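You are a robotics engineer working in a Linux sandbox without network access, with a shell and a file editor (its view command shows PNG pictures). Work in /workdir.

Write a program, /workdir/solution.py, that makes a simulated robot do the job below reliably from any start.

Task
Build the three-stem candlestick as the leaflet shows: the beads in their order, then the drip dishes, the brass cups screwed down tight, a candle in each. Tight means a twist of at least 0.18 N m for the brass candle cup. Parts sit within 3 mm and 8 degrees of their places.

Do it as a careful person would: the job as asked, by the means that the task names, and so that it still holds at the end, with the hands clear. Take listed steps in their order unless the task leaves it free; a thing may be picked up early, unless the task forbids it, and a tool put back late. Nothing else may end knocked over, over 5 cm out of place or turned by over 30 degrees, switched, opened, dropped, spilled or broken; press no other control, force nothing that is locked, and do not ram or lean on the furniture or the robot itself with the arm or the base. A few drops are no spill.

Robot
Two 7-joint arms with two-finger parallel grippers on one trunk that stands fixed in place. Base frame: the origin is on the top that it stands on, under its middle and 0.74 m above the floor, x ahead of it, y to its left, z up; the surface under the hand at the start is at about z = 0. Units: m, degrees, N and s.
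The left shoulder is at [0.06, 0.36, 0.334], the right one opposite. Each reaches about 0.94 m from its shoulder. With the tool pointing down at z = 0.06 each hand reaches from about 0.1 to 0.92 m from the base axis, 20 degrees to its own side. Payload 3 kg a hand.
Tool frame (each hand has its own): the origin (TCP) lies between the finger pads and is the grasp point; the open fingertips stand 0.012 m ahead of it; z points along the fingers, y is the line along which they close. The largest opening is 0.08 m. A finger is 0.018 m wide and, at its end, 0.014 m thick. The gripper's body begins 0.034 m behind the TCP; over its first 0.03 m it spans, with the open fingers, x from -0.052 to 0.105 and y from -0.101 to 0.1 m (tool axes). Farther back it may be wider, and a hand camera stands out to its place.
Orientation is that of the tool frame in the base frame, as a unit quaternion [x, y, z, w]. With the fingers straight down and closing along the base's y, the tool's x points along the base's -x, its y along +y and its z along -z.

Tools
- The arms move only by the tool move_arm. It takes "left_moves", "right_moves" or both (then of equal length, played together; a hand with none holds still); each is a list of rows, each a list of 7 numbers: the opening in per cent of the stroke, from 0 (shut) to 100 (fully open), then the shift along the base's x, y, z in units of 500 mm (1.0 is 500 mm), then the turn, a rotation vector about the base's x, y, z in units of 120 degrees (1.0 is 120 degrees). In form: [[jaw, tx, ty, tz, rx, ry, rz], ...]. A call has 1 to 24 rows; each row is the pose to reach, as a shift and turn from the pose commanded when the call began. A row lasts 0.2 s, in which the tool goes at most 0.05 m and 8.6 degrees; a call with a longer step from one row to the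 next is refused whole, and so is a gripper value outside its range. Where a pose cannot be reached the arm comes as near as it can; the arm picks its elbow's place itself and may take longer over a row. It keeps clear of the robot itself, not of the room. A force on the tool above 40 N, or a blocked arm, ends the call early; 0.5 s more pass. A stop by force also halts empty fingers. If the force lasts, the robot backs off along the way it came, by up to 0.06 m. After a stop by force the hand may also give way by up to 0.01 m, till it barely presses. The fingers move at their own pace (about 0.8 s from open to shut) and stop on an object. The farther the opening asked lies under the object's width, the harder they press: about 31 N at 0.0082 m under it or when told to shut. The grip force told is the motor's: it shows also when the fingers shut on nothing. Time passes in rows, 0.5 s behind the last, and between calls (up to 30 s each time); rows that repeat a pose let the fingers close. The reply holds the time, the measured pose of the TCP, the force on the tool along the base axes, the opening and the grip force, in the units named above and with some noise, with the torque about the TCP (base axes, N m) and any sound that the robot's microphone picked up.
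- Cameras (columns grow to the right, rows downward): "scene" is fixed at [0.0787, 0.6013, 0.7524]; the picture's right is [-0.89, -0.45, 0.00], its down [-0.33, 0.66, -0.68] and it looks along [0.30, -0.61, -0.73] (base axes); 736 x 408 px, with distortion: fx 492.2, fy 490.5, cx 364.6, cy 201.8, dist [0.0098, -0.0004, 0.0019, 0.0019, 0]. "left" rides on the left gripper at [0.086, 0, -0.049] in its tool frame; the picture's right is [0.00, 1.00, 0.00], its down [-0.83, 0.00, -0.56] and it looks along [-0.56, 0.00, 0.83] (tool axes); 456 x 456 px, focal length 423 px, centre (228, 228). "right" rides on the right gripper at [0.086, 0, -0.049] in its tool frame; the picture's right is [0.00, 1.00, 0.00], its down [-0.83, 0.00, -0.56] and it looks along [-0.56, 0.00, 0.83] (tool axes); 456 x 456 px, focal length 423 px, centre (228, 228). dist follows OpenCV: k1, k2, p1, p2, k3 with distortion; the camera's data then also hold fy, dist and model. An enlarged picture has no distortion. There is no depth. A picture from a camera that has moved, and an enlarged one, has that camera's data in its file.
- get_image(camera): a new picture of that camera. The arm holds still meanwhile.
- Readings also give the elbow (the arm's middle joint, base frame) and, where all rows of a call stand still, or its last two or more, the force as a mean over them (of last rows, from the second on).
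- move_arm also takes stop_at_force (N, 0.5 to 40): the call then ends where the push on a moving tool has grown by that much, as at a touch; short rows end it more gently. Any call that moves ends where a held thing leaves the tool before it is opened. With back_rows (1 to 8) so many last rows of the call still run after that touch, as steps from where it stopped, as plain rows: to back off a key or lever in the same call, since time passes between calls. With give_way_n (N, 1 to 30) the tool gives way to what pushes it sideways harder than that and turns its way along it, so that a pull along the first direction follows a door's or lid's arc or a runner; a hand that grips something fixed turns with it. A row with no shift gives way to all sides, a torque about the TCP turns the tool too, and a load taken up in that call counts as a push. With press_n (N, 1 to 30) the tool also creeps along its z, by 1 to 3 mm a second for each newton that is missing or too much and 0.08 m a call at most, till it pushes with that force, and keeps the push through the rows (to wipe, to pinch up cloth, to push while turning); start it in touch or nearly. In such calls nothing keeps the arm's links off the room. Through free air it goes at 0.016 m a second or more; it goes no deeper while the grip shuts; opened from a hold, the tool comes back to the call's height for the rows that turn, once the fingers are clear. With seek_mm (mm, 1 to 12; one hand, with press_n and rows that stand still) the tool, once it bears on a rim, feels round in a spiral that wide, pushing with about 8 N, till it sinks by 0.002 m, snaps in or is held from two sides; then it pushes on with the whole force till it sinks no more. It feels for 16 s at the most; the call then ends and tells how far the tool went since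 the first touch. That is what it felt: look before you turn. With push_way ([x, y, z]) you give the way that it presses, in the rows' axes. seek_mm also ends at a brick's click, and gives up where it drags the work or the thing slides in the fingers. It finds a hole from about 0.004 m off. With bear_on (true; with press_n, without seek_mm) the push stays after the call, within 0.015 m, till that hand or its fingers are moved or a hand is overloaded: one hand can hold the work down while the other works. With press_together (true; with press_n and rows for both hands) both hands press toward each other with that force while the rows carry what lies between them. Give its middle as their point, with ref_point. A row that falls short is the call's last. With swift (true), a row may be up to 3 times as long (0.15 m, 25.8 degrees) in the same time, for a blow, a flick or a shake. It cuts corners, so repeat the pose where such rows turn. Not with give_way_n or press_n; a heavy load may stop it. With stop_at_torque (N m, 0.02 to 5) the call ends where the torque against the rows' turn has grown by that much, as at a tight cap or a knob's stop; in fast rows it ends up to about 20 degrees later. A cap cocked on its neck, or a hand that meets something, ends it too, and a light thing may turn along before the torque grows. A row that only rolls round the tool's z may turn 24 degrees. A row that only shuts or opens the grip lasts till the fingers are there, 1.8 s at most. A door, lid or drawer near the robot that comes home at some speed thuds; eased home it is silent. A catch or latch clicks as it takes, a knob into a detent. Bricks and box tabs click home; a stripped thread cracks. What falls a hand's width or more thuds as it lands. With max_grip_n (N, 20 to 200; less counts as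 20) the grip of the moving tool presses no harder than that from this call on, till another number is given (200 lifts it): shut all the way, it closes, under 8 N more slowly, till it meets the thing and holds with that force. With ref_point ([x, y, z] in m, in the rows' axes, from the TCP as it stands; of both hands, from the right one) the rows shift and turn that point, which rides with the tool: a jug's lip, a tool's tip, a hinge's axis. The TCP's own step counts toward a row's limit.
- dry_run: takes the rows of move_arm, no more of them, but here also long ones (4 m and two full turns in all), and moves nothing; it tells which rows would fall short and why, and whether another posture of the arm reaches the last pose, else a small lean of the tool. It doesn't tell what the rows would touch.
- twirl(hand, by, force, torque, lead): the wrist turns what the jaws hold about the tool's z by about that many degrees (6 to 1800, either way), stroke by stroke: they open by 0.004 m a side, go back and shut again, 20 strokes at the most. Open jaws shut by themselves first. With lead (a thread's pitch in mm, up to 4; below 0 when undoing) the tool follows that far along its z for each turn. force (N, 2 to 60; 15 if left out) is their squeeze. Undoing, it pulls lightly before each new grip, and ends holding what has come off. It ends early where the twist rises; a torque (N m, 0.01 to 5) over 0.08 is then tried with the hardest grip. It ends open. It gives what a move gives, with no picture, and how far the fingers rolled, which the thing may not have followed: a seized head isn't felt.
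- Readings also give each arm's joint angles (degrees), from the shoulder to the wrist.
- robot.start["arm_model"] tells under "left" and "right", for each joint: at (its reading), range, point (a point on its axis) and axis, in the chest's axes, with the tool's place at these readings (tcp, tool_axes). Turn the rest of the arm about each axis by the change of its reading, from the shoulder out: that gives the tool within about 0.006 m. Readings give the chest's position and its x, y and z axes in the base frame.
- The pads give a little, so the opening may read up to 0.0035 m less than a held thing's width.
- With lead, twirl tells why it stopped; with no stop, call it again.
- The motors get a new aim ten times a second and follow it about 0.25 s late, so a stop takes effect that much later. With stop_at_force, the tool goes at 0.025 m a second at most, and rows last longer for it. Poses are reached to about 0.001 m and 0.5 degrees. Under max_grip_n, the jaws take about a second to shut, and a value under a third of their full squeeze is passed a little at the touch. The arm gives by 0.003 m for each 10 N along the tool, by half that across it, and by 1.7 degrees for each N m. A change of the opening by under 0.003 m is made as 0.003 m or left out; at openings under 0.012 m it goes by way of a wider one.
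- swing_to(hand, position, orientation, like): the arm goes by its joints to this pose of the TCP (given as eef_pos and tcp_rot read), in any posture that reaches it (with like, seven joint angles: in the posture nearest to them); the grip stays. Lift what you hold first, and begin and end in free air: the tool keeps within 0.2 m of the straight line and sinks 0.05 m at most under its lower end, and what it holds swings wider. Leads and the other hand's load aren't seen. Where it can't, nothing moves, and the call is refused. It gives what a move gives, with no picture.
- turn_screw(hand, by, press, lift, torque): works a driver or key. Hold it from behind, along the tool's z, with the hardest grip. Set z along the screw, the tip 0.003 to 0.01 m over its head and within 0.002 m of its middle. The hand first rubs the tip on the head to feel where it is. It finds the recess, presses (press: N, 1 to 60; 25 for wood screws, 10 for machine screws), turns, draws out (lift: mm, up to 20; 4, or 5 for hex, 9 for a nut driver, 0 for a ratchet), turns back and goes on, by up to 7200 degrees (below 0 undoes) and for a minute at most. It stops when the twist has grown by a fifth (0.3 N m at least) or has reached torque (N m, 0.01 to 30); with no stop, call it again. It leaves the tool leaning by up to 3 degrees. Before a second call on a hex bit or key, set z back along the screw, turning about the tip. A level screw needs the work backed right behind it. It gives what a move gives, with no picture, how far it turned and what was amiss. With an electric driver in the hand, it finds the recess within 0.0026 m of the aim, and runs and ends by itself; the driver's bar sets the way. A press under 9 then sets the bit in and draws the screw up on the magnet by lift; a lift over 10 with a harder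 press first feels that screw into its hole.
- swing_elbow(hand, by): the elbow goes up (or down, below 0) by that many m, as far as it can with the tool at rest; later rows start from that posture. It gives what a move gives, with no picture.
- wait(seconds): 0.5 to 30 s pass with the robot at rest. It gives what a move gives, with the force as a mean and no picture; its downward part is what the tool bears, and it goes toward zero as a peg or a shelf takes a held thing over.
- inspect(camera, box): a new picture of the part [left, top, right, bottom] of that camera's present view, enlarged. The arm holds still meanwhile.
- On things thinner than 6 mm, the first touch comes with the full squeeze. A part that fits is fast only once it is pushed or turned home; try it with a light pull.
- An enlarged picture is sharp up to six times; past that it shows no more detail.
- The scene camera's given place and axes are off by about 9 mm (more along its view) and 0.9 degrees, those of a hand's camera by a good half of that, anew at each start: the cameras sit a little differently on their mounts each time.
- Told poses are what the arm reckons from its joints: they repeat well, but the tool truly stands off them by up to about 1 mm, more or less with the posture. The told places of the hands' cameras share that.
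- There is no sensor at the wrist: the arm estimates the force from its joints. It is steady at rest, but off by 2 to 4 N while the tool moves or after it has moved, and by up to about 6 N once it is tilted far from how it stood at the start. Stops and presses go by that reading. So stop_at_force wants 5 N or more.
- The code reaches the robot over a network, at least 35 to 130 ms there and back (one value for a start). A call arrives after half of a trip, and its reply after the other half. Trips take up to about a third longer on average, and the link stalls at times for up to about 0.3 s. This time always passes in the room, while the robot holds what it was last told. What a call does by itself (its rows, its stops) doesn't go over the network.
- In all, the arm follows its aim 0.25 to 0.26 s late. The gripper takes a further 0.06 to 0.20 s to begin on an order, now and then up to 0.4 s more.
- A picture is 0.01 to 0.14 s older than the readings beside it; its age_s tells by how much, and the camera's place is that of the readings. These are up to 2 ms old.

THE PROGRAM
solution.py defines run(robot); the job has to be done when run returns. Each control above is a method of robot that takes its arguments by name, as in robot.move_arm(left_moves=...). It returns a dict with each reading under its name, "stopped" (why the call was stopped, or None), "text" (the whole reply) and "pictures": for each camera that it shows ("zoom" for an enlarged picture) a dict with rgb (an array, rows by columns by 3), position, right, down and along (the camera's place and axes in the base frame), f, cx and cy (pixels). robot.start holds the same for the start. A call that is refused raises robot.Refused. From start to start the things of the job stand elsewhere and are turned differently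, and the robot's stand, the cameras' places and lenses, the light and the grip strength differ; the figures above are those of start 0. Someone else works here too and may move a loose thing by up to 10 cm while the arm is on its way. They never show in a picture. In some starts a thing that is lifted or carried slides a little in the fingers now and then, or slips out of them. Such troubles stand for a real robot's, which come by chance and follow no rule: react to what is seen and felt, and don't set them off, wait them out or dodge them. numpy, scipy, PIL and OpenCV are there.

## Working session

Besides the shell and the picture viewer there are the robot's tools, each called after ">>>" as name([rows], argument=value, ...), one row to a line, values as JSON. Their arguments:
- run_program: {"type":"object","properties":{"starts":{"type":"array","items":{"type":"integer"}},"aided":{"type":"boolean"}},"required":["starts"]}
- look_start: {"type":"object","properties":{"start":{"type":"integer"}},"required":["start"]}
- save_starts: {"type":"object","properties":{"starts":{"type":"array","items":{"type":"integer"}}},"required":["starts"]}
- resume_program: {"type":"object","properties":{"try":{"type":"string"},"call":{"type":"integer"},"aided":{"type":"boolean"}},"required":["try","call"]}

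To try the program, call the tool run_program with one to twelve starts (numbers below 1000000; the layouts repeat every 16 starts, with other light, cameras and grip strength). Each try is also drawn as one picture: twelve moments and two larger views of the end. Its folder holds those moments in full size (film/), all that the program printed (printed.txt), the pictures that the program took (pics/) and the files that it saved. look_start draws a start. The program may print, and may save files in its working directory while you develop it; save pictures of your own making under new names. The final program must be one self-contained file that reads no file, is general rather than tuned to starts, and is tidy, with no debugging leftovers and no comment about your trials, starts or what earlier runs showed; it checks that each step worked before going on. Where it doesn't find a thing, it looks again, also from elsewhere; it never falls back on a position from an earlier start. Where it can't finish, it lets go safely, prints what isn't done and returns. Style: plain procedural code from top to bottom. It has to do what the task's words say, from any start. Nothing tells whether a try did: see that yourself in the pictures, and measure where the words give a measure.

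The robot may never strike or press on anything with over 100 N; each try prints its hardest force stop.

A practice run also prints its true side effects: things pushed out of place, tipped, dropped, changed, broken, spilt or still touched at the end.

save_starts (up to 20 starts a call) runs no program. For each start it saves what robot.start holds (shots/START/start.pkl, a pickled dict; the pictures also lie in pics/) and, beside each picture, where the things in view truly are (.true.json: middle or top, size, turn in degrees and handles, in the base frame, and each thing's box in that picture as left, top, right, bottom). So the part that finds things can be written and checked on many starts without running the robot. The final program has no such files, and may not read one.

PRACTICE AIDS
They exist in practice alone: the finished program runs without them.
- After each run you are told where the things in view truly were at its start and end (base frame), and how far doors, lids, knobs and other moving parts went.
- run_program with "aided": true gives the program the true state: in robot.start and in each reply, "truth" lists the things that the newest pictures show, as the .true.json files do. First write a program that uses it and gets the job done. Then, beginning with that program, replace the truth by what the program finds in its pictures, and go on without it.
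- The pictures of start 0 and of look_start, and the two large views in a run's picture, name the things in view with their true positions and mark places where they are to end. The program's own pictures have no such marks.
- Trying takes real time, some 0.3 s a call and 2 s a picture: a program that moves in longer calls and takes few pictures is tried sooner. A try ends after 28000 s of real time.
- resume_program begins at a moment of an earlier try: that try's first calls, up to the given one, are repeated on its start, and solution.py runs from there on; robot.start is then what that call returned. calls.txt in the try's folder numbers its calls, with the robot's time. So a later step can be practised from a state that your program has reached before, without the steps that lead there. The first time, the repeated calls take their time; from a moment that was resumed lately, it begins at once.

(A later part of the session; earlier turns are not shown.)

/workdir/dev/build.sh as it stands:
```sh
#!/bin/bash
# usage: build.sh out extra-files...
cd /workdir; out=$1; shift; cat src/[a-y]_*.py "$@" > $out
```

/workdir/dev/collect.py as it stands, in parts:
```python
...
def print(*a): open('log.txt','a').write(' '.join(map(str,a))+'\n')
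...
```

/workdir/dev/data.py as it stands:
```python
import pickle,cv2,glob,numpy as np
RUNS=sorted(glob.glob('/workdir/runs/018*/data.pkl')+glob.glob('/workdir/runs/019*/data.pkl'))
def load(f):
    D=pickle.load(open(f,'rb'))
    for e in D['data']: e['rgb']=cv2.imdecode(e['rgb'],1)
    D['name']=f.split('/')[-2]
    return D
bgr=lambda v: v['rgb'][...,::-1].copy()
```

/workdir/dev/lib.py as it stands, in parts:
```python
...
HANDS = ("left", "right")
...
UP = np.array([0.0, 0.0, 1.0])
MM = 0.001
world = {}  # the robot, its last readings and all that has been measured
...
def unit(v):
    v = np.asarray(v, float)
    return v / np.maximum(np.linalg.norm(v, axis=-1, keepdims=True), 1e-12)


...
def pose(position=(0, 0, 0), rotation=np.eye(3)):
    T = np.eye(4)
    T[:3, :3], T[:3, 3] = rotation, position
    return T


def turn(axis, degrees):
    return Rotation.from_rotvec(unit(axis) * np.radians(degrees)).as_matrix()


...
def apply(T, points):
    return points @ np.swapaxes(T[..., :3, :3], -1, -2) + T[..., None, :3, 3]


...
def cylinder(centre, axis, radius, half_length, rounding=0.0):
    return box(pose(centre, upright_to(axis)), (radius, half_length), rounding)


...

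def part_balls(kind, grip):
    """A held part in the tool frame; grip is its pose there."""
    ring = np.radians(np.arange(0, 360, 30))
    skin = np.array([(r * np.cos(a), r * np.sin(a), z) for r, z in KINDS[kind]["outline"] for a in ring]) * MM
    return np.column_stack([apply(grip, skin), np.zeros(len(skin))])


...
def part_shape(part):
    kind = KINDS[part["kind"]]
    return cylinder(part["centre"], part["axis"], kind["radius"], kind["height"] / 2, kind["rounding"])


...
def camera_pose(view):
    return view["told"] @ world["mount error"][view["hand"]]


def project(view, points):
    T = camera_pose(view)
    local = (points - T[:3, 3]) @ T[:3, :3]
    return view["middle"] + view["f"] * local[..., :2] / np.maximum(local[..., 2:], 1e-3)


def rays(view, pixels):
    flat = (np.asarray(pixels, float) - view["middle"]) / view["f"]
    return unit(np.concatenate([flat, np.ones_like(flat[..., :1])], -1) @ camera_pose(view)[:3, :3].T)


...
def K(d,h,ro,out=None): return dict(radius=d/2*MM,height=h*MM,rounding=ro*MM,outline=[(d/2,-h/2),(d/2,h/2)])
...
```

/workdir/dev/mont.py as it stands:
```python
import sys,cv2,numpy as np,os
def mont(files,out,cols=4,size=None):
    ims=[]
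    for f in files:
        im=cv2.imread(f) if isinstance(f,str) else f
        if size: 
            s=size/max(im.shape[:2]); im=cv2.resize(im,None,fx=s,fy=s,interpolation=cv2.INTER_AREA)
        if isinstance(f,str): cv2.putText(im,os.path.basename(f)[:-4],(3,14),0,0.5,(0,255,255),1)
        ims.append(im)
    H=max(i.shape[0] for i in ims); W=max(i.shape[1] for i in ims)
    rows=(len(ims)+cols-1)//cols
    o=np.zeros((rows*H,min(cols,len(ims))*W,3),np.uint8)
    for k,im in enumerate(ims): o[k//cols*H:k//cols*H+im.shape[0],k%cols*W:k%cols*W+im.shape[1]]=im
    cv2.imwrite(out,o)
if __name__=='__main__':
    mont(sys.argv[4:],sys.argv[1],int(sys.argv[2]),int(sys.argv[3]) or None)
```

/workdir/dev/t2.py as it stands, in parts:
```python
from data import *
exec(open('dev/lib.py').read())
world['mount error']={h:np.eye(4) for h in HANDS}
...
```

View /workdir/view/a.png

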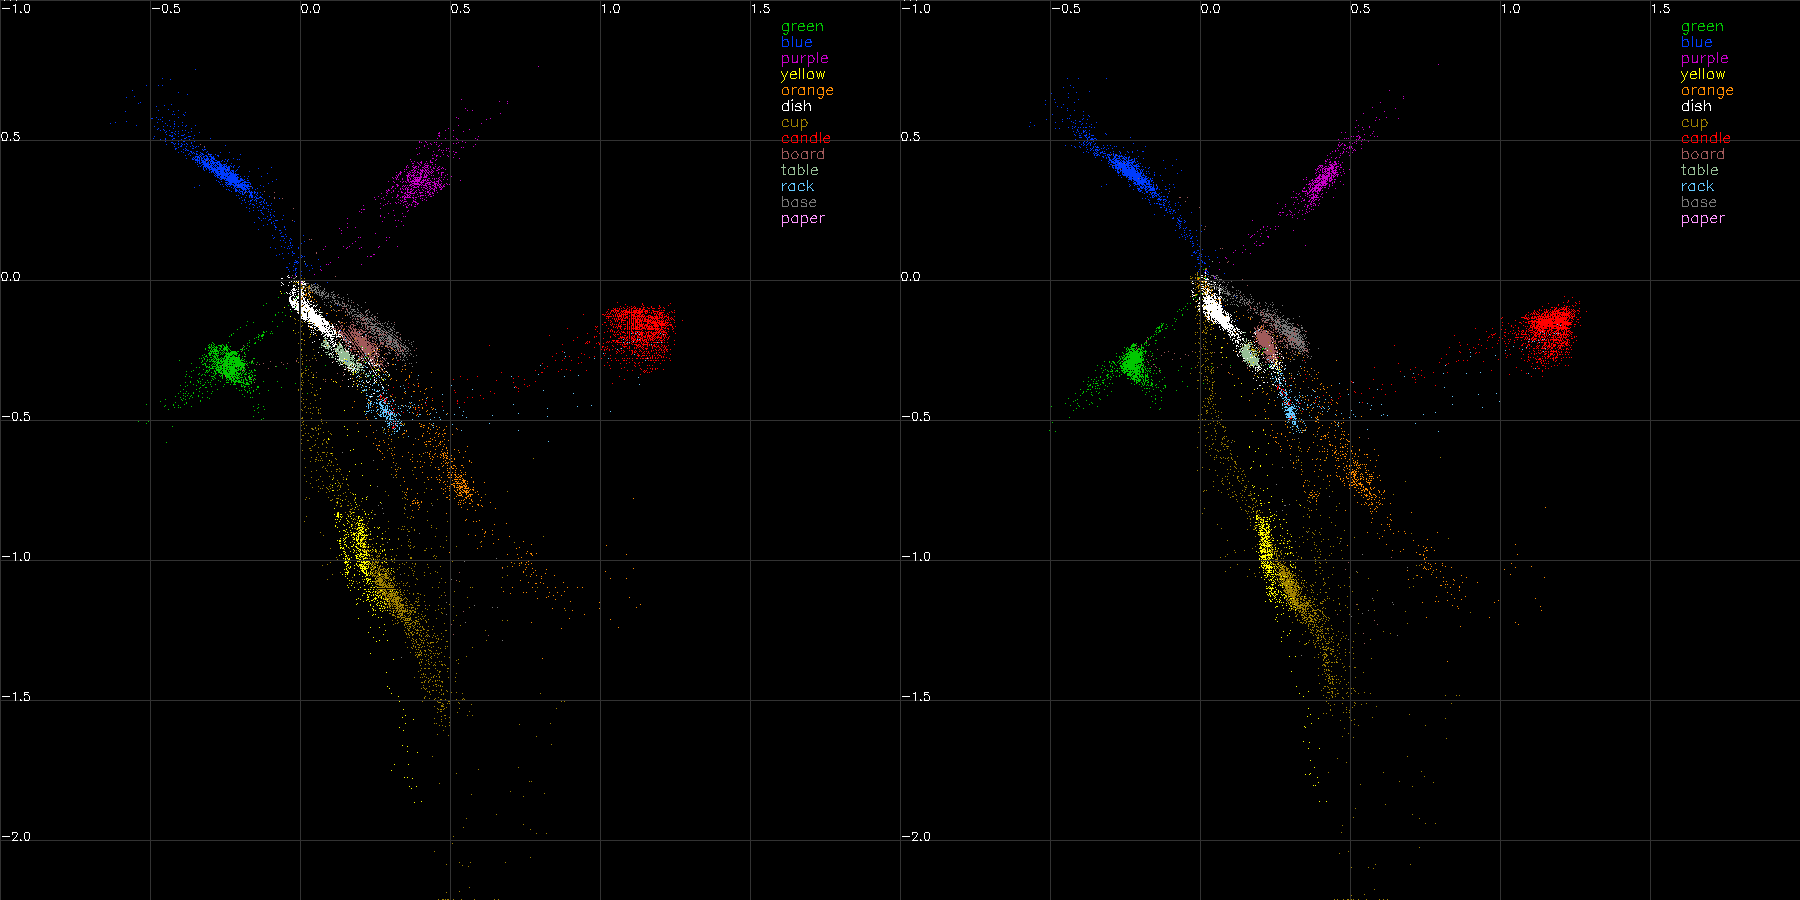

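```bash
cd /workdir && cat > src/b_kinds.py <<'E'


def kind(outline, circles, colour, rounding, either_way=False):
    """A round part: its outline (radius, height) and the circles on it that show, in mm from its middle.

    A circle is (radius, height, end it is seen from, least cosine between that end and the line of sight).
    """
    if either_way:
        outline = [(r, -z) for r, z in outline[::-1] if z] + outline
        circles = circles + [(r, -z, -end, least) for r, z, end, least in circles]
    outline, circles = np.array(outline) * MM, np.array(circles) * (MM, MM, 1, 1)
    return {"outline": outline, "circles": circles, "colour": colour, "either way": either_way,
            "radius": outline[:, 0].max(), "height": np.ptp(outline[:, 1]), "rounding": rounding * MM}


KINDS = {
    "green": kind([(18, 0), (17.7, 4.5), (16.8, 9), (15.3, 13.5), (13.5, 17)], [(13.5, 17, 1, 0.1), (6.2, 17, 1, 0.25)], "green", 5, True),
    "blue": kind([(21, 0), (20.6, 4), (19.4, 8), (17.2, 12), (13.6, 16)], [(6.2, 16, 1, 0.2)], "blue", 12, True),
    "purple": kind([(22, 0), (21.5, 3), (11.75, 16)], [(11.75, 16, 1, 0.1), (6.2, 16, 1, 0.25)], "purple", 12, True),
    "yellow": kind([(15, 0), (15, 14), (14, 15)], [(14, 15, 1, 0.1), (6.2, 15, 1, 0.25)], "yellow", 1, True),
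    "orange": kind([(25, 0), (24.2, 4.5), (21.5, 8.5), (16, 11)], [(6.2, 11, 1, 0.25)], "orange", 8, True),
    "dish": kind([(22, -8), (27, -3), (27, 8)], [(27, 8, 1, 0.1), (24, 8, 1, 0.1), (4.7, -2, 1, 0.55), (4.7, -8, -1, 0.2)], "white", 2),
    "cup": kind([(13, -17), (14, -16), (14, 17)], [(11.5, 17, 1, 0.15), (14, 17, 1, 0.15), (5, -17, -1, 0.25)], "yellow", 1),
    "candle": kind([(10, -41), (10, 25), (2, 35), (0.7, 41)], [(10, -41, -1, 0.2)], "red", 2),
    "tip": kind([(4, -9), (4, -1), (3, 0)], [(3, 0, 1, 0.1)], "yellow", 1),
}

# Typical colours as (log red/green, log blue/green).
COLOURS = {
    "green": [(-0.24, -0.3)], "blue": [(-0.24, 0.36)], "purple": [(0.38, 0.34)], "red": [(1.1, -0.17)],
    "orange": [(0.55, -0.72), (0.8, -1.05)], "yellow": [(0.08, -0.68), (0.22, -0.95), (0.42, -1.4)],
    "plain": [(0.0, -0.03), (0.1, -0.2), (0.17, -0.32), (0.32, -0.2), (0.29, -0.47)],
}
E
cat > src/g_fit.py <<'E'


# ------------------------------------------------------------ fitting shapes

def tints(rgb, blur):
    """Brightness, redness and blueness of each pixel, as logarithms."""
    light = np.log(cv2.GaussianBlur(rgb.astype(np.float32), (0, 0), blur) + 8)
    return light - light[..., 1:2] * np.float32([1, 0, 1])


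def likeness(tint, colour):
    """How far, from 0 to 1, each pixel is of that colour."""
    def distance(names):
        return np.min([np.hypot(tint[..., 0] - u, tint[..., 2] - v) for name in names for u, v in COLOURS[name]], 0)
    if colour == "white":
        bright = tint[..., 1] - np.percentile(tint[::4, ::4, 1], 97)
        return np.clip(1.15 + bright / 0.7, 0, 1) * np.clip(2.5 - np.hypot(tint[..., 0], tint[..., 2]) / 0.2, 0, 1)
    return np.clip(0.5 + (distance(set(COLOURS) - {colour}) - distance([colour])) / 0.2, 0, 1)


def in_sight(view, pixels):
    """Whether the pixels lie in the picture and are not hidden by the fingers."""
    along = rays(view, pixels) @ view["tool"][:3, :3]
    eye = apply(np.linalg.inv(view["tool"]), camera_pose(view)[None, :3, 3])[0]
    hidden = np.zeros(pixels.shape[:-1], bool)
    for x in (0.009, -0.009):
        meets = eye + along * (x - eye[0]) / np.minimum(along[..., :1], -1e-3)
        beside = np.abs(meets[..., 1]) - view["opening"] / 2
        hidden |= (meets[..., 2] < 0.0135) & (beside > -0.001) & (beside < 0.024)
    return ~hidden & (pixels > 1).all(-1) & (pixels < view["rgb"].shape[0] - 2).all(-1)


def across(axes):
    """Two directions square to each axis and to each other."""
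    first = unit(np.cross(axes, (0.36, 0.8, 0.48)))
    return first, np.cross(axes, first)


def fan(axes, count):
    angles = np.linspace(0, 2 * np.pi, count, endpoint=False)[:, None]
    first, second = across(axes)
    return np.cos(angles) * first[:, None] + np.sin(angles) * second[:, None]


def outline_points(shape, centres, axes, eye, count=48):
    """Evenly spaced points on the outline that each posed shape has from the eye, and the outward normals."""
    sight, axes = (centres - eye)[:, None], axes[:, None]
    sideways = fan(unit(sight[:, 0]), 36)
    normals = sideways
    for _ in range(2):
        along = np.sum(normals * axes, -1, keepdims=True)
        extent = np.sqrt(1 - np.minimum(along ** 2, 1)) * shape["outline"][:, 0] + along * shape["outline"][:, 1]
        corner, outward = shape["outline"][extent.argmax(-1)], unit(normals - along * axes)
        normals = unit(sideways - sight * extent.max(-1, keepdims=True) / np.sum(sight ** 2, -1, keepdims=True))
    corners = corner[..., :1] * outward + corner[..., 1:] * axes
    sides = np.roll(corners, -1, 1) - corners
    normals = np.cross(sides, sight + corners)
    lengths = np.linalg.norm(normals, axis=-1) + 1e-12
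    ends = np.cumsum(lengths, 1)
    marks = ends[:, -1:] * (np.arange(count) + 0.5) / count
    side = (np.arange(len(ends))[:, None], (ends[:, None] < marks[..., None]).sum(-1))
    share = 1 - (ends[side] - marks) / lengths[side]
    return centres[:, None] + corners[side] + share[..., None] * sides[side], unit(normals[side])


def edge_points(shape, centres, axes, eye):
    """Points, normals and weights of all edges in sight: first the outline, then the circles."""
    points, normals = ([v] for v in outline_points(shape, centres, axes, eye))
    weights = [np.ones(points[0].shape[:2])]
    spokes = fan(axes, 20)
    for radius, height, end, least in shape["circles"]:
        ring = centres[:, None] + height * axes[:, None] + radius * spokes
        points.append(ring)
        normals.append(unit(np.cross(np.cross(axes[:, None], spokes), ring - eye)))
        facing = end * np.sum(unit(eye - ring) * axes[:, None], -1)
        weights.append(np.clip((facing - least) / 0.15, 0, 1))
    return np.hstack(points), np.hstack(normals), np.hstack(weights)


def find_edges(view, layers, points, normals, reach):
    """How far along each normal, within reach, the picture has its edge, and how plain that edge is (0 to 1)."""
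    pixels = project(view, points)
    steps = np.linspace(-1.2, 1.2, 13, dtype=np.float32)
    stride = (project(view, points + reach * normals) - pixels).astype(np.float32)
    probes = (pixels.astype(np.float32)[..., None, :] + steps[:, None] * stride[..., None, :]).reshape(len(points), -1, 2)
    seen = cv2.remap(layers, probes, None, cv2.INTER_LINEAR, borderMode=cv2.BORDER_REPLICATE).reshape(*points.shape[:2], 13, 4)
    change = seen[..., :-2, :] - seen[..., 2:, :]
    contrast = np.sqrt(np.sum(change[..., :3] ** 2, -1))
    strength = contrast / (contrast + 0.07)
    strength[:, :48] *= 0.35 + 0.65 * np.clip(2 * change[:, :48, :, 3], -0.3, 1)
    liked = strength * (1 - 0.3 * steps[1:-1] ** 2)
    best = liked.argmax(-1)[..., None]
    near = contrast ** 2 * (np.abs(np.arange(11) - best) <= 1) + 1e-9
    offsets = reach * (near * steps[1:-1]).sum(-1) / near.sum(-1)
    return offsets, np.take_along_axis(strength, best, -1)[..., 0], in_sight(view, pixels)


def fit(name, views, centres, axes, give, reaches=(8, 4, 2, 1.2)):
    """Fit the shape to the pictures from each first guess; return the centres, axes and scores, best first.

    `give` is how freely (x, y, z in m, axis in radians) a fit may leave its guess; `reaches` are in mm.
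    """
    shape = KINDS[name]
    centres, axes = (np.array(v, float) for v in np.broadcast_arrays(np.atleast_2d(centres), np.atleast_2d(axes)))
    stiffness = (1.5 * MM / np.array([*give[:3], give[3], give[3], give[3]])) ** 2
    moved = np.zeros((len(centres), 6))
    for reach in np.array(reaches) * MM:
        stacks = []
        for view in views:
            tint = tints(view["rgb"], max(0.6, 0.13 * reach * view["f"] / np.linalg.norm(centres[0] - view["told"][:3, 3])))
            stacks.append(np.dstack([tint, likeness(tint, shape["colour"])]).astype(np.float32))
        for _ in range(3):
            normal_matrix, pull, support, counted = np.diag(stiffness), -stiffness * moved, 0, 1e-6
            for view, layers in zip(views, stacks):
                points, normals, weights = edge_points(shape, centres, axes, camera_pose(view)[:3, 3])
                offsets, strength, seen = find_edges(view, layers, points, normals, reach)
                weights = weights * seen
                support = support + (weights * (strength / (1 + (offsets / max(0.4 * reach, 0.7 * MM)) ** 2) - 0.3)).sum(1)
                counted = counted + seen[:, :48].sum(1)
                weights = weights * strength ** 2 / (1 + (offsets / (0.5 * reach)) ** 2)
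                slopes = np.concatenate([normals, np.cross(points - centres[:, None], normals)], -1)
                normal_matrix = normal_matrix + np.swapaxes(slopes * weights[..., None], 1, 2) @ slopes
                pull = pull + np.sum(slopes * (weights * offsets)[..., None], 1)
            step = np.linalg.solve(normal_matrix + np.diag([0.1] * 3 + [3e-5] * 3), pull[..., None])[..., 0]
            centres, axes, moved = centres + step[:, :3], unit(axes + np.cross(step[:, 3:], axes)), moved + step
        scores = support / np.maximum(counted, 16)
        keep = np.argsort(-scores)[:max(len(scores) // 2, 24)]
        centres, axes, moved, scores = centres[keep], axes[keep], moved[keep], scores[keep]
    return centres, axes, scores
E
python3 - <<'E'
import re
s=open('/workdir/dev/stub.py').read()
s='\n'.join(l for l in s.split('\n') if not l.startswith(('def K(','KINDS=')))
open('/workdir/dev/stub.py','w').write(s)
s=open('/workdir/src/d_coll.py').read()
s=s.replace('for a in ring]) * MM','for a in ring])').replace('def part_balls(kind, grip)','def part_balls(name, grip)').replace('KINDS[kind]["outline"]','KINDS[name]["outline"]')
s=s.replace('''    kind = KINDS[part["kind"]]
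    return cylinder(part["centre"], part["axis"], kind["radius"], kind["height"] / 2, kind["rounding"])''','''    shape = KINDS[part["kind"]]
    return cylinder(part["centre"], part["axis"], shape["radius"], shape["height"] / 2, shape["rounding"])''')
open('/workdir/src/d_coll.py','w').write(s)
E
cat >> dev/data.py <<'E'
def draw(g,view,name,c,a,im=None,col=(0,0,255)):
    im=bgr(view) if im is None else im
    P,N,W=g['edge_points'](g['KINDS'][name],np.array([c]),np.array([a]),g['camera_pose'](view)[:3,3])
    uv=g['project'](view,P[0]); ok=g['in_sight'](view,uv)
    for p,w,o in zip(uv,W[0],ok):
        if w>0: cv2.circle(im,tuple(int(v) for v in (p*8).round()),14,col if o else (255,255,0),-1,cv2.LINE_AA,3)
    return im
E
dev/build.sh dev/lib.py dev/stub.py; cat > dev/t3.py <<'E'
from data import *
from mont import mont
import time
exec(open('dev/lib.py').read())
np.set_printoptions(precision=2,suppress=True,linewidth=200)
def delta(x): return pose(x[:3]*MM,Rotation.from_rotvec(x[3:6],degrees=True).as_matrix())
ims=[];cal={}
for f in RUNS:
    D=load(f); d=D['data']; b=D['base']; world['mount error']={h:np.eye(4) for h in HANDS}
    tips=np.array([b+(0,y,z) for y,z in((-.09,.122),(0,.14),(.09,.122))])
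    E={}
    for h in HANDS:
        obs=[]
        for e in d:
            if e['tag']=='tip' and e['hand']==h:
                g=np.array([(x,y,0) for x in np.arange(-3,4) for y in np.arange(-3,4)])*.004
                t=time.time(); c,a,s=fit('tip',[e],tips[e['tip']]+g,UP,(.02,.02,1e-5,1e-4),(3,1.5,.8)); t=time.time()-t
                obs.append((e,project(e,c[0]),s[0]))
                if len(ims)<60 and f in RUNS[:2]: ims.append(draw(globals(),e,'tip',c[0],a[0])[98:358,98:358]); cv2.putText(ims[-1],f'{s[0]:.2f}',(3,14),0,.6,(255,255,255))
        def miss(x):
            world['mount error'][h]=delta(x); P=apply(pose(b+(x[6]*MM,x[7]*MM,0),turn(UP,x[8])),tips-b)
            return np.concatenate([(project(e,P[e['tip']])-uv)*np.linalg.norm(P[e['tip']]-e['told'][:3,3])/e['f']/MM/.4 for e,uv,s in obs]+[x[:6]/(4,4,4,.5,.5,.5)])
        r=least_squares(miss,np.zeros(9),loss='soft_l1'); m=miss(r.x)[:-6]*.4
        print(D['name'],h,len(obs),r.x,'rms',m.std().round(2),'max',np.abs(m).max().round(2),'minscore',min(o[2] for o in obs).round(2),round(t,2)); E[h]=delta(r.x); world['mount error'][h]=np.eye(4)
    cal[D['name']]=E
pickle.dump(cal,open('dev/cal.pkl','wb'))
mont(ims,'view/a.png',10,190)
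E
python3 dev/t3.py
```

```text
018_start13 left 15 [-6.77 -0.12  7.67  0.08  0.32 -0.02 -1.17 -0.03 -0.14] rms 0.15 max 0.41 minscore 0.47 0.13
018_start13 right 15 [-4.11  4.4  -1.   -0.35  0.04 -0.07  0.36 -0.28 -0.11] rms 0.12 max 0.3 minscore 0.46 0.13
019_start18 left 15 [ 3.32 -2.   -6.57 -0.12  0.14 -0.52  0.24 -1.46  0.17] rms 0.21 max 0.54 minscore 0.37 0.12
019_start18 right 15 [ 3.13 -4.1  -0.59  0.24 -0.42  0.16  0.07 -0.25 -0.09] rms 0.19 max 0.44 minscore 0.43 0.12
019_start21 left 15 [ 4.01 -0.55 -1.89  0.51 -0.25 -0.24 -0.56  1.4  -0.15] rms 0.22 max 0.5 minscore 0.46 0.13
019_start21 right 15 [-0.45 -0.34 -5.07  0.24 -0.47 -0.01 -1.18  0.   -0.02] rms 1.3 max 5.15 minscore 0.46 0.12
019_start23 left 15 [-2.58 -1.43  3.33  0.33  0.44  0.12 -1.28  0.58 -0.15] rms 0.86 max 3.98 minscore 0.47 0.13
019_start23 right 15 [-4.2  -6.77 -2.29 -0.04  0.66  0.14  0.28 -0.24  0.08] rms 0.85 max 3.96 minscore 0.47 0.12
019_start24 left 15 [-2.71  4.97  0.76  0.09  0.21  0.08  0.85 -1.44 -0.33] rms 0.17 max 0.52 minscore 0.46 0.12
019_start24 right 15 [-0.36  2.71  1.05  0.28  0.48  0.09 -0.21  0.6   0.32] rms 0.94 max 4.71 minscore 0.48 0.11
019_start26 left 15 [  6.83  -1.67 -11.28   0.35   0.03  -0.33  -0.54  -1.54  -0.23] rms 0.14 max 0.33 minscore 0.46 0.11
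019_start26 right 15 [ 1.27  1.49  2.04  0.03 -0.2   0.51  0.09  0.39  0.08] rms 1.44 max 6.28 minscore 0.25 0.12
019_start27 left 15 [ -3.47   2.62 -11.42  -0.07  -0.57  -0.1   -0.12  -0.01   0.13] rms 0.9 max 4.92 minscore 0.43 0.12
019_start27 right 15 [ 1.78  2.81  4.51  0.21 -0.11 -0.32  0.54  0.88  0.07] rms 0.92 max 5.07 minscore 0.46 0.11
019_start30 left 15 [ 0.76  4.08 -2.36  0.37  0.29 -0.19  1.35  0.85  0.17] rms 0.93 max 4.4 minscore 0.48 0.11
019_start30 right 15 [ 0.88  1.58 -1.83  0.39 -0.05  0.1  -0.45 -1.26 -0.13] rms 0.94 max 4.71 minscore 0.5 0.14
```

View /workdir/view/a.png

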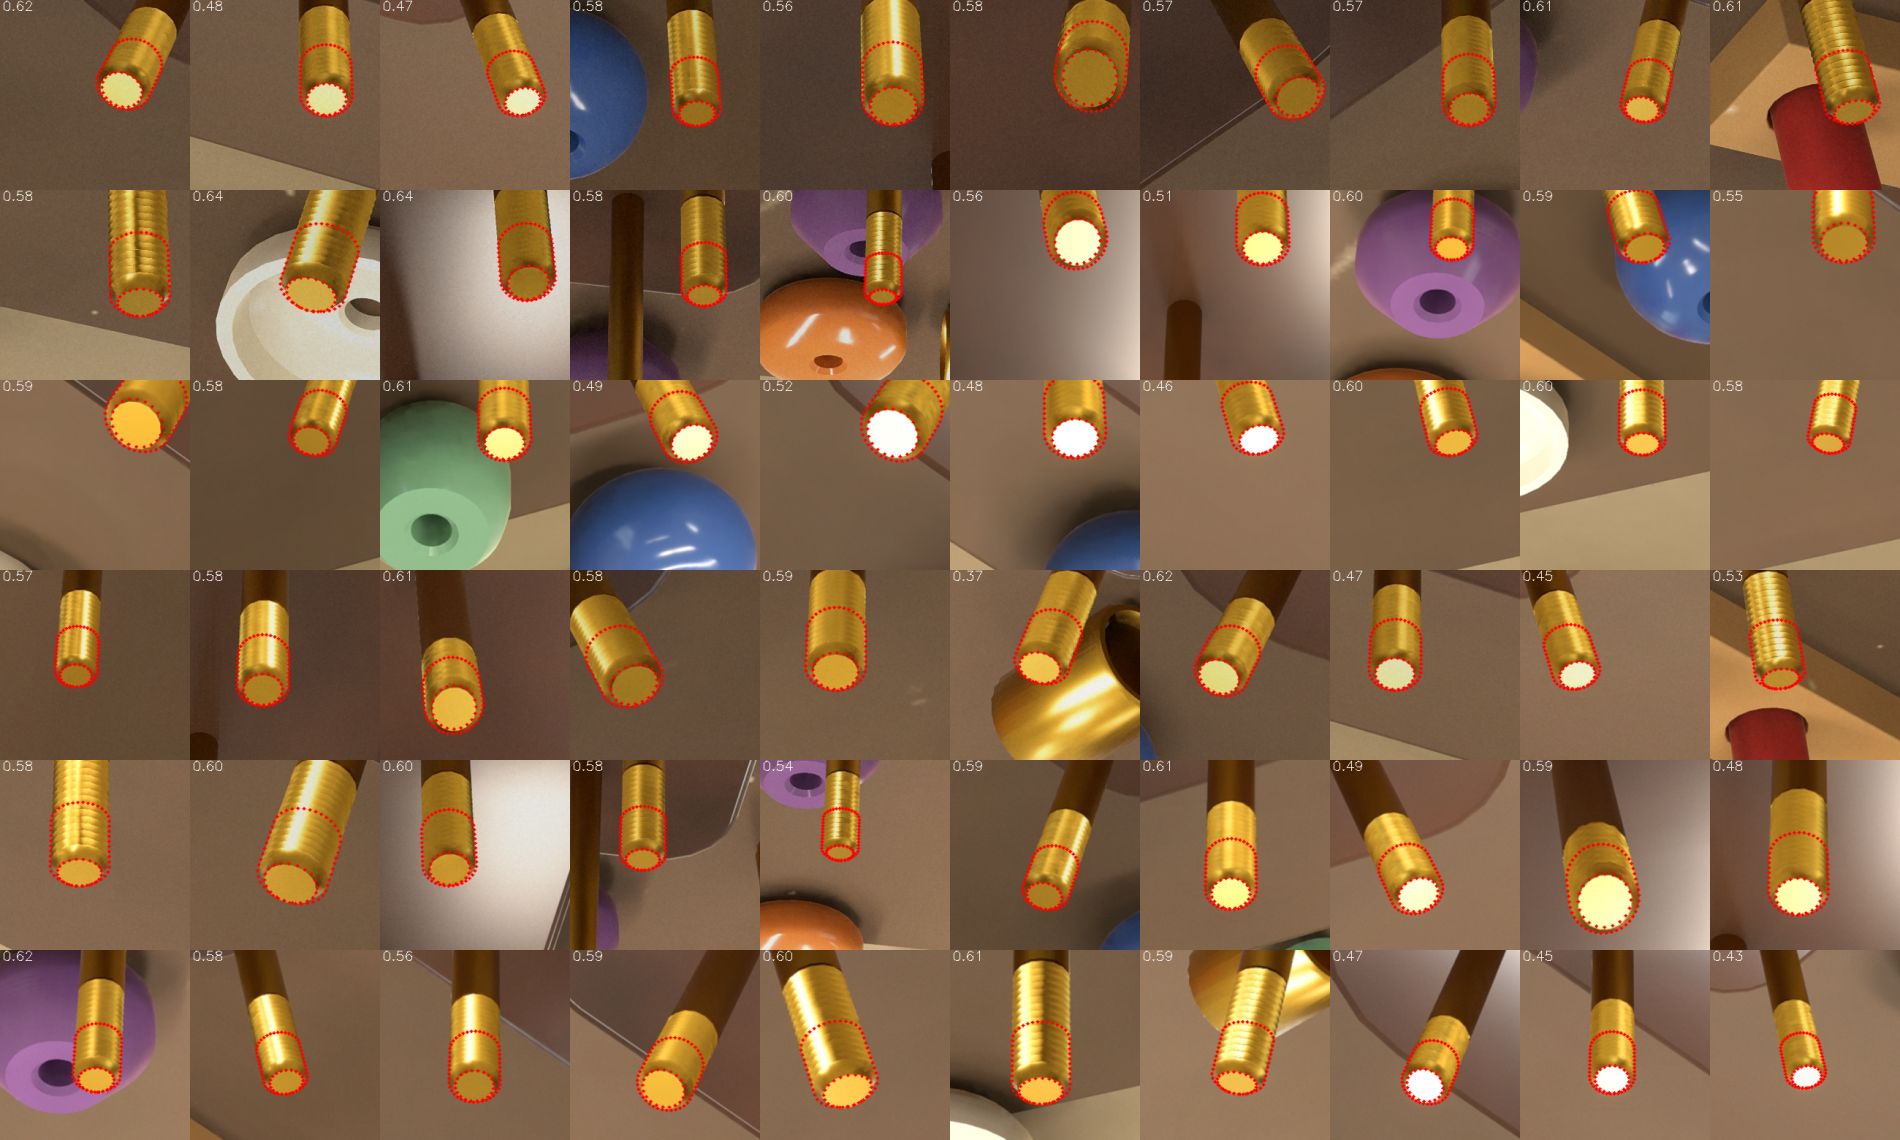

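```bash
cd /workdir && python3 - <<'E'
s=open('dev/t3.py').read()
s=s.replace("                if len(ims)<60","                e['fit']=c[0]\n                if 0 and len(ims)<60")
s=s.replace("        print(D['name']","        for (e,uv,sc),mm in zip(obs,m.reshape(-1,2)):\n            if np.abs(mm).max()>.7: keepE=world['mount error'][h]; world['mount error'][h]=np.eye(4); ims.append(draw(globals(),e,'tip',e['fit'],UP)); world['mount error'][h]=keepE\n        print(D['name']")
s=s.replace("10,190)","5,300) if ims else 0")
open('dev/t3.py','w').write(s)
E
python3 dev/t3.py >/dev/null
```

```text
(no output)
```

View /workdir/view/a.png

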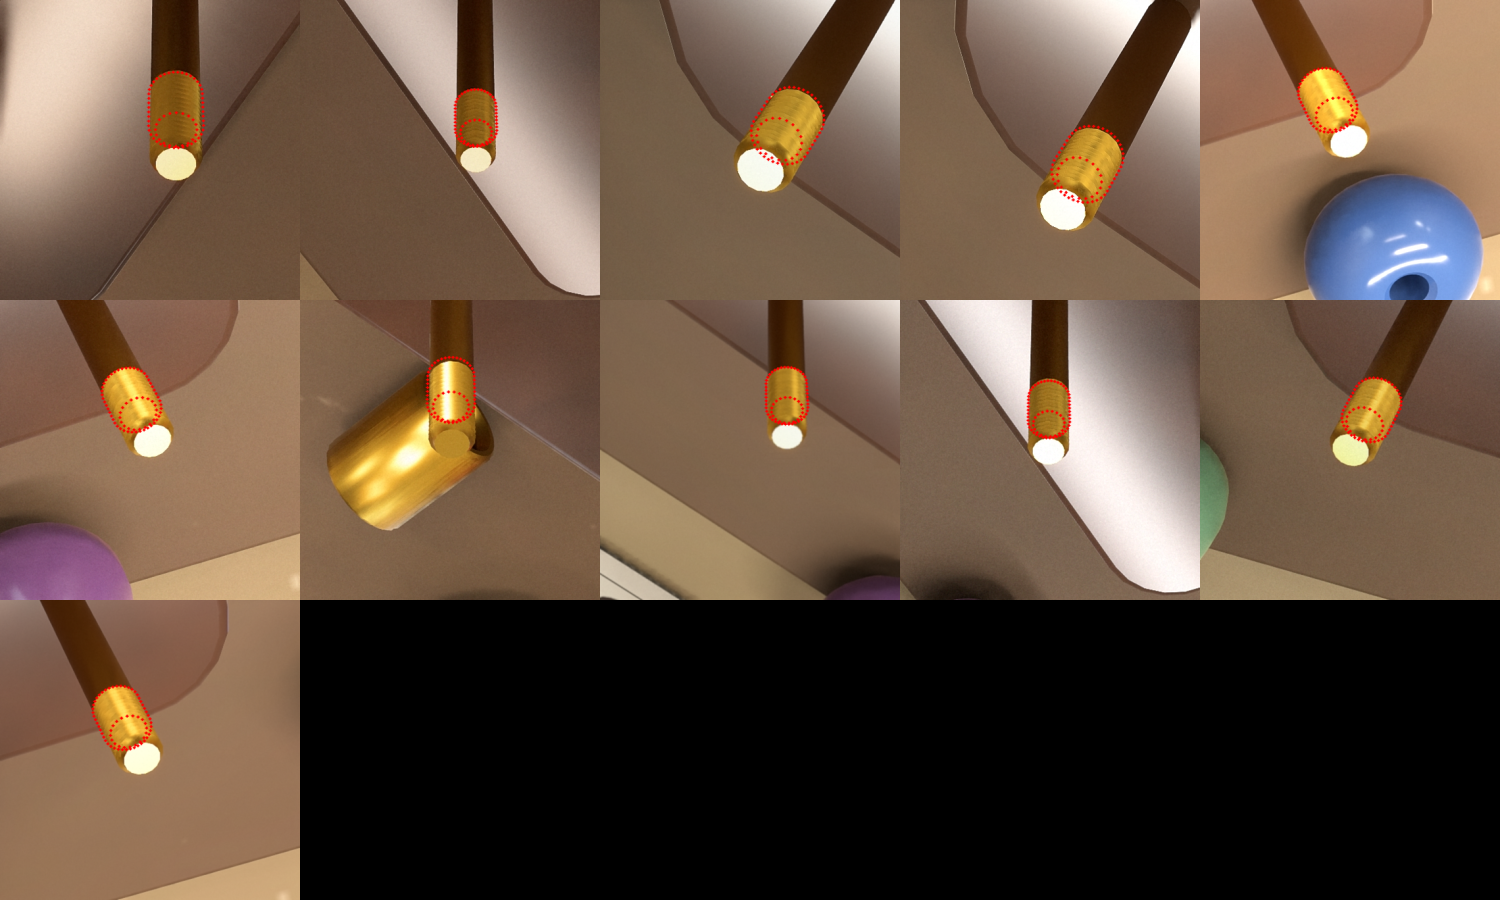

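```bash
cd /workdir && ls -la . src dev && wc -l src/*.py dev/*.py
```

```text
.:
total 68
drwxr-xr-x  9 agent agent  4096 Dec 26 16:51 .
drwxr-xr-x 22 root  root   4096 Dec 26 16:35 ..
drwxr-xr-x  2 agent agent  4096 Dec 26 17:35 dev
drwxr-xr-x  2 agent agent  4096 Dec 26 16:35 pics
drwxr-xr-x 27 agent agent  4096 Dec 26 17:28 runs
drwxr-xr-x 18 agent agent  4096 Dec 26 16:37 shots
-rw-r--r--  1 agent agent 26845 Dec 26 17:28 solution.py
drwxr-xr-x  2 agent agent  4096 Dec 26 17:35 src
drwxr-xr-x  3 agent agent  4096 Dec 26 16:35 start0
drwxr-xr-x  2 agent agent  4096 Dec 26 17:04 view

dev:
total 120
drwxr-xr-x 2 agent agent  4096 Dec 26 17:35 .
drwxr-xr-x 9 agent agent  4096 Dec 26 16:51 ..
-rw-r--r-- 1 agent agent  1997 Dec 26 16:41 base0.py
-rwxr-xr-x 1 agent agent   108 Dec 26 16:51 build.sh
-rw-r--r-- 1 agent agent  2869 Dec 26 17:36 cal.pkl
-rw-r--r-- 1 agent agent  2093 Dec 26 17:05 cal1.py
-rw-r--r-- 1 agent agent  1971 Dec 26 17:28 collect.py
-rw-r--r-- 1 agent agent   727 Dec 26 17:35 data.py
-rw-r--r-- 1 agent agent  3494 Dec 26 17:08 exp.py
-rw-r--r-- 1 agent agent  2108 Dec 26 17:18 exp2.py
-rw-r--r-- 1 agent agent  2346 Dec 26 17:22 exp3.py
-rw-r--r-- 1 agent agent   260 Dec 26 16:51 fake.py
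-rw-r--r-- 1 agent agent  1386 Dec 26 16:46 kin.py
-rw-r--r-- 1 agent agent 33449 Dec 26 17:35 lib.py
-rw-r--r-- 1 agent agent   540 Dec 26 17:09 look.py
-rw-r--r-- 1 agent agent   773 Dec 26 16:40 mont.py
-rw-r--r-- 1 agent agent  2137 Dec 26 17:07 stem1.py
-rw-r--r-- 1 agent agent  1145 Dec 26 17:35 stub.py
-rw-r--r-- 1 agent agent  1133 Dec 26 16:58 t1.py
-rw-r--r-- 1 agent agent  2103 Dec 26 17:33 t2.py
-rw-r--r-- 1 agent agent  1927 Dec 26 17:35 t3.py
-rw-r--r-- 1 agent agent   577 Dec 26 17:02 trace.py

src:
total 56
drwxr-xr-x 2 agent agent 4096 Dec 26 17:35 .
drwxr-xr-x 9 agent agent 4096 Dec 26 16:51 ..
-rw-r--r-- 1 agent agent  761 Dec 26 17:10 a_head.py
-rw-r--r-- 1 agent agent  337 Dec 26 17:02 b_const.py
-rw-r--r-- 1 agent agent 2139 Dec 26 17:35 b_kinds.py
-rw-r--r-- 1 agent agent 5015 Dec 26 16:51 c_geom.py
-rw-r--r-- 1 agent agent 6235 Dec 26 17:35 d_coll.py
-rw-r--r-- 1 agent agent 7125 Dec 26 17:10 e_move.py
-rw-r--r-- 1 agent agent 3407 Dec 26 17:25 f_view.py
-rw-r--r-- 1 agent agent 7285 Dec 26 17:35 g_fit.py
   25 src/a_head.py
    7 src/b_const.py
   33 src/b_kinds.py
  120 src/c_geom.py
  126 src/d_coll.py
  165 src/e_move.py
   76 src/f_view.py
  129 src/g_fit.py
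   46 dev/base0.py
   36 dev/cal1.py
   32 dev/collect.py
   15 dev/data.py
   50 dev/exp.py
   30 dev/exp2.py
   30 dev/exp3.py
    6 dev/fake.py
   26 dev/kin.py
  697 dev/lib.py
    9 dev/look.py
   16 dev/mont.py
   33 dev/stem1.py
   16 dev/stub.py
   18 dev/t1.py
   29 dev/t2.py
   30 dev/t3.py
   11 dev/trace.py
 1811 total
```

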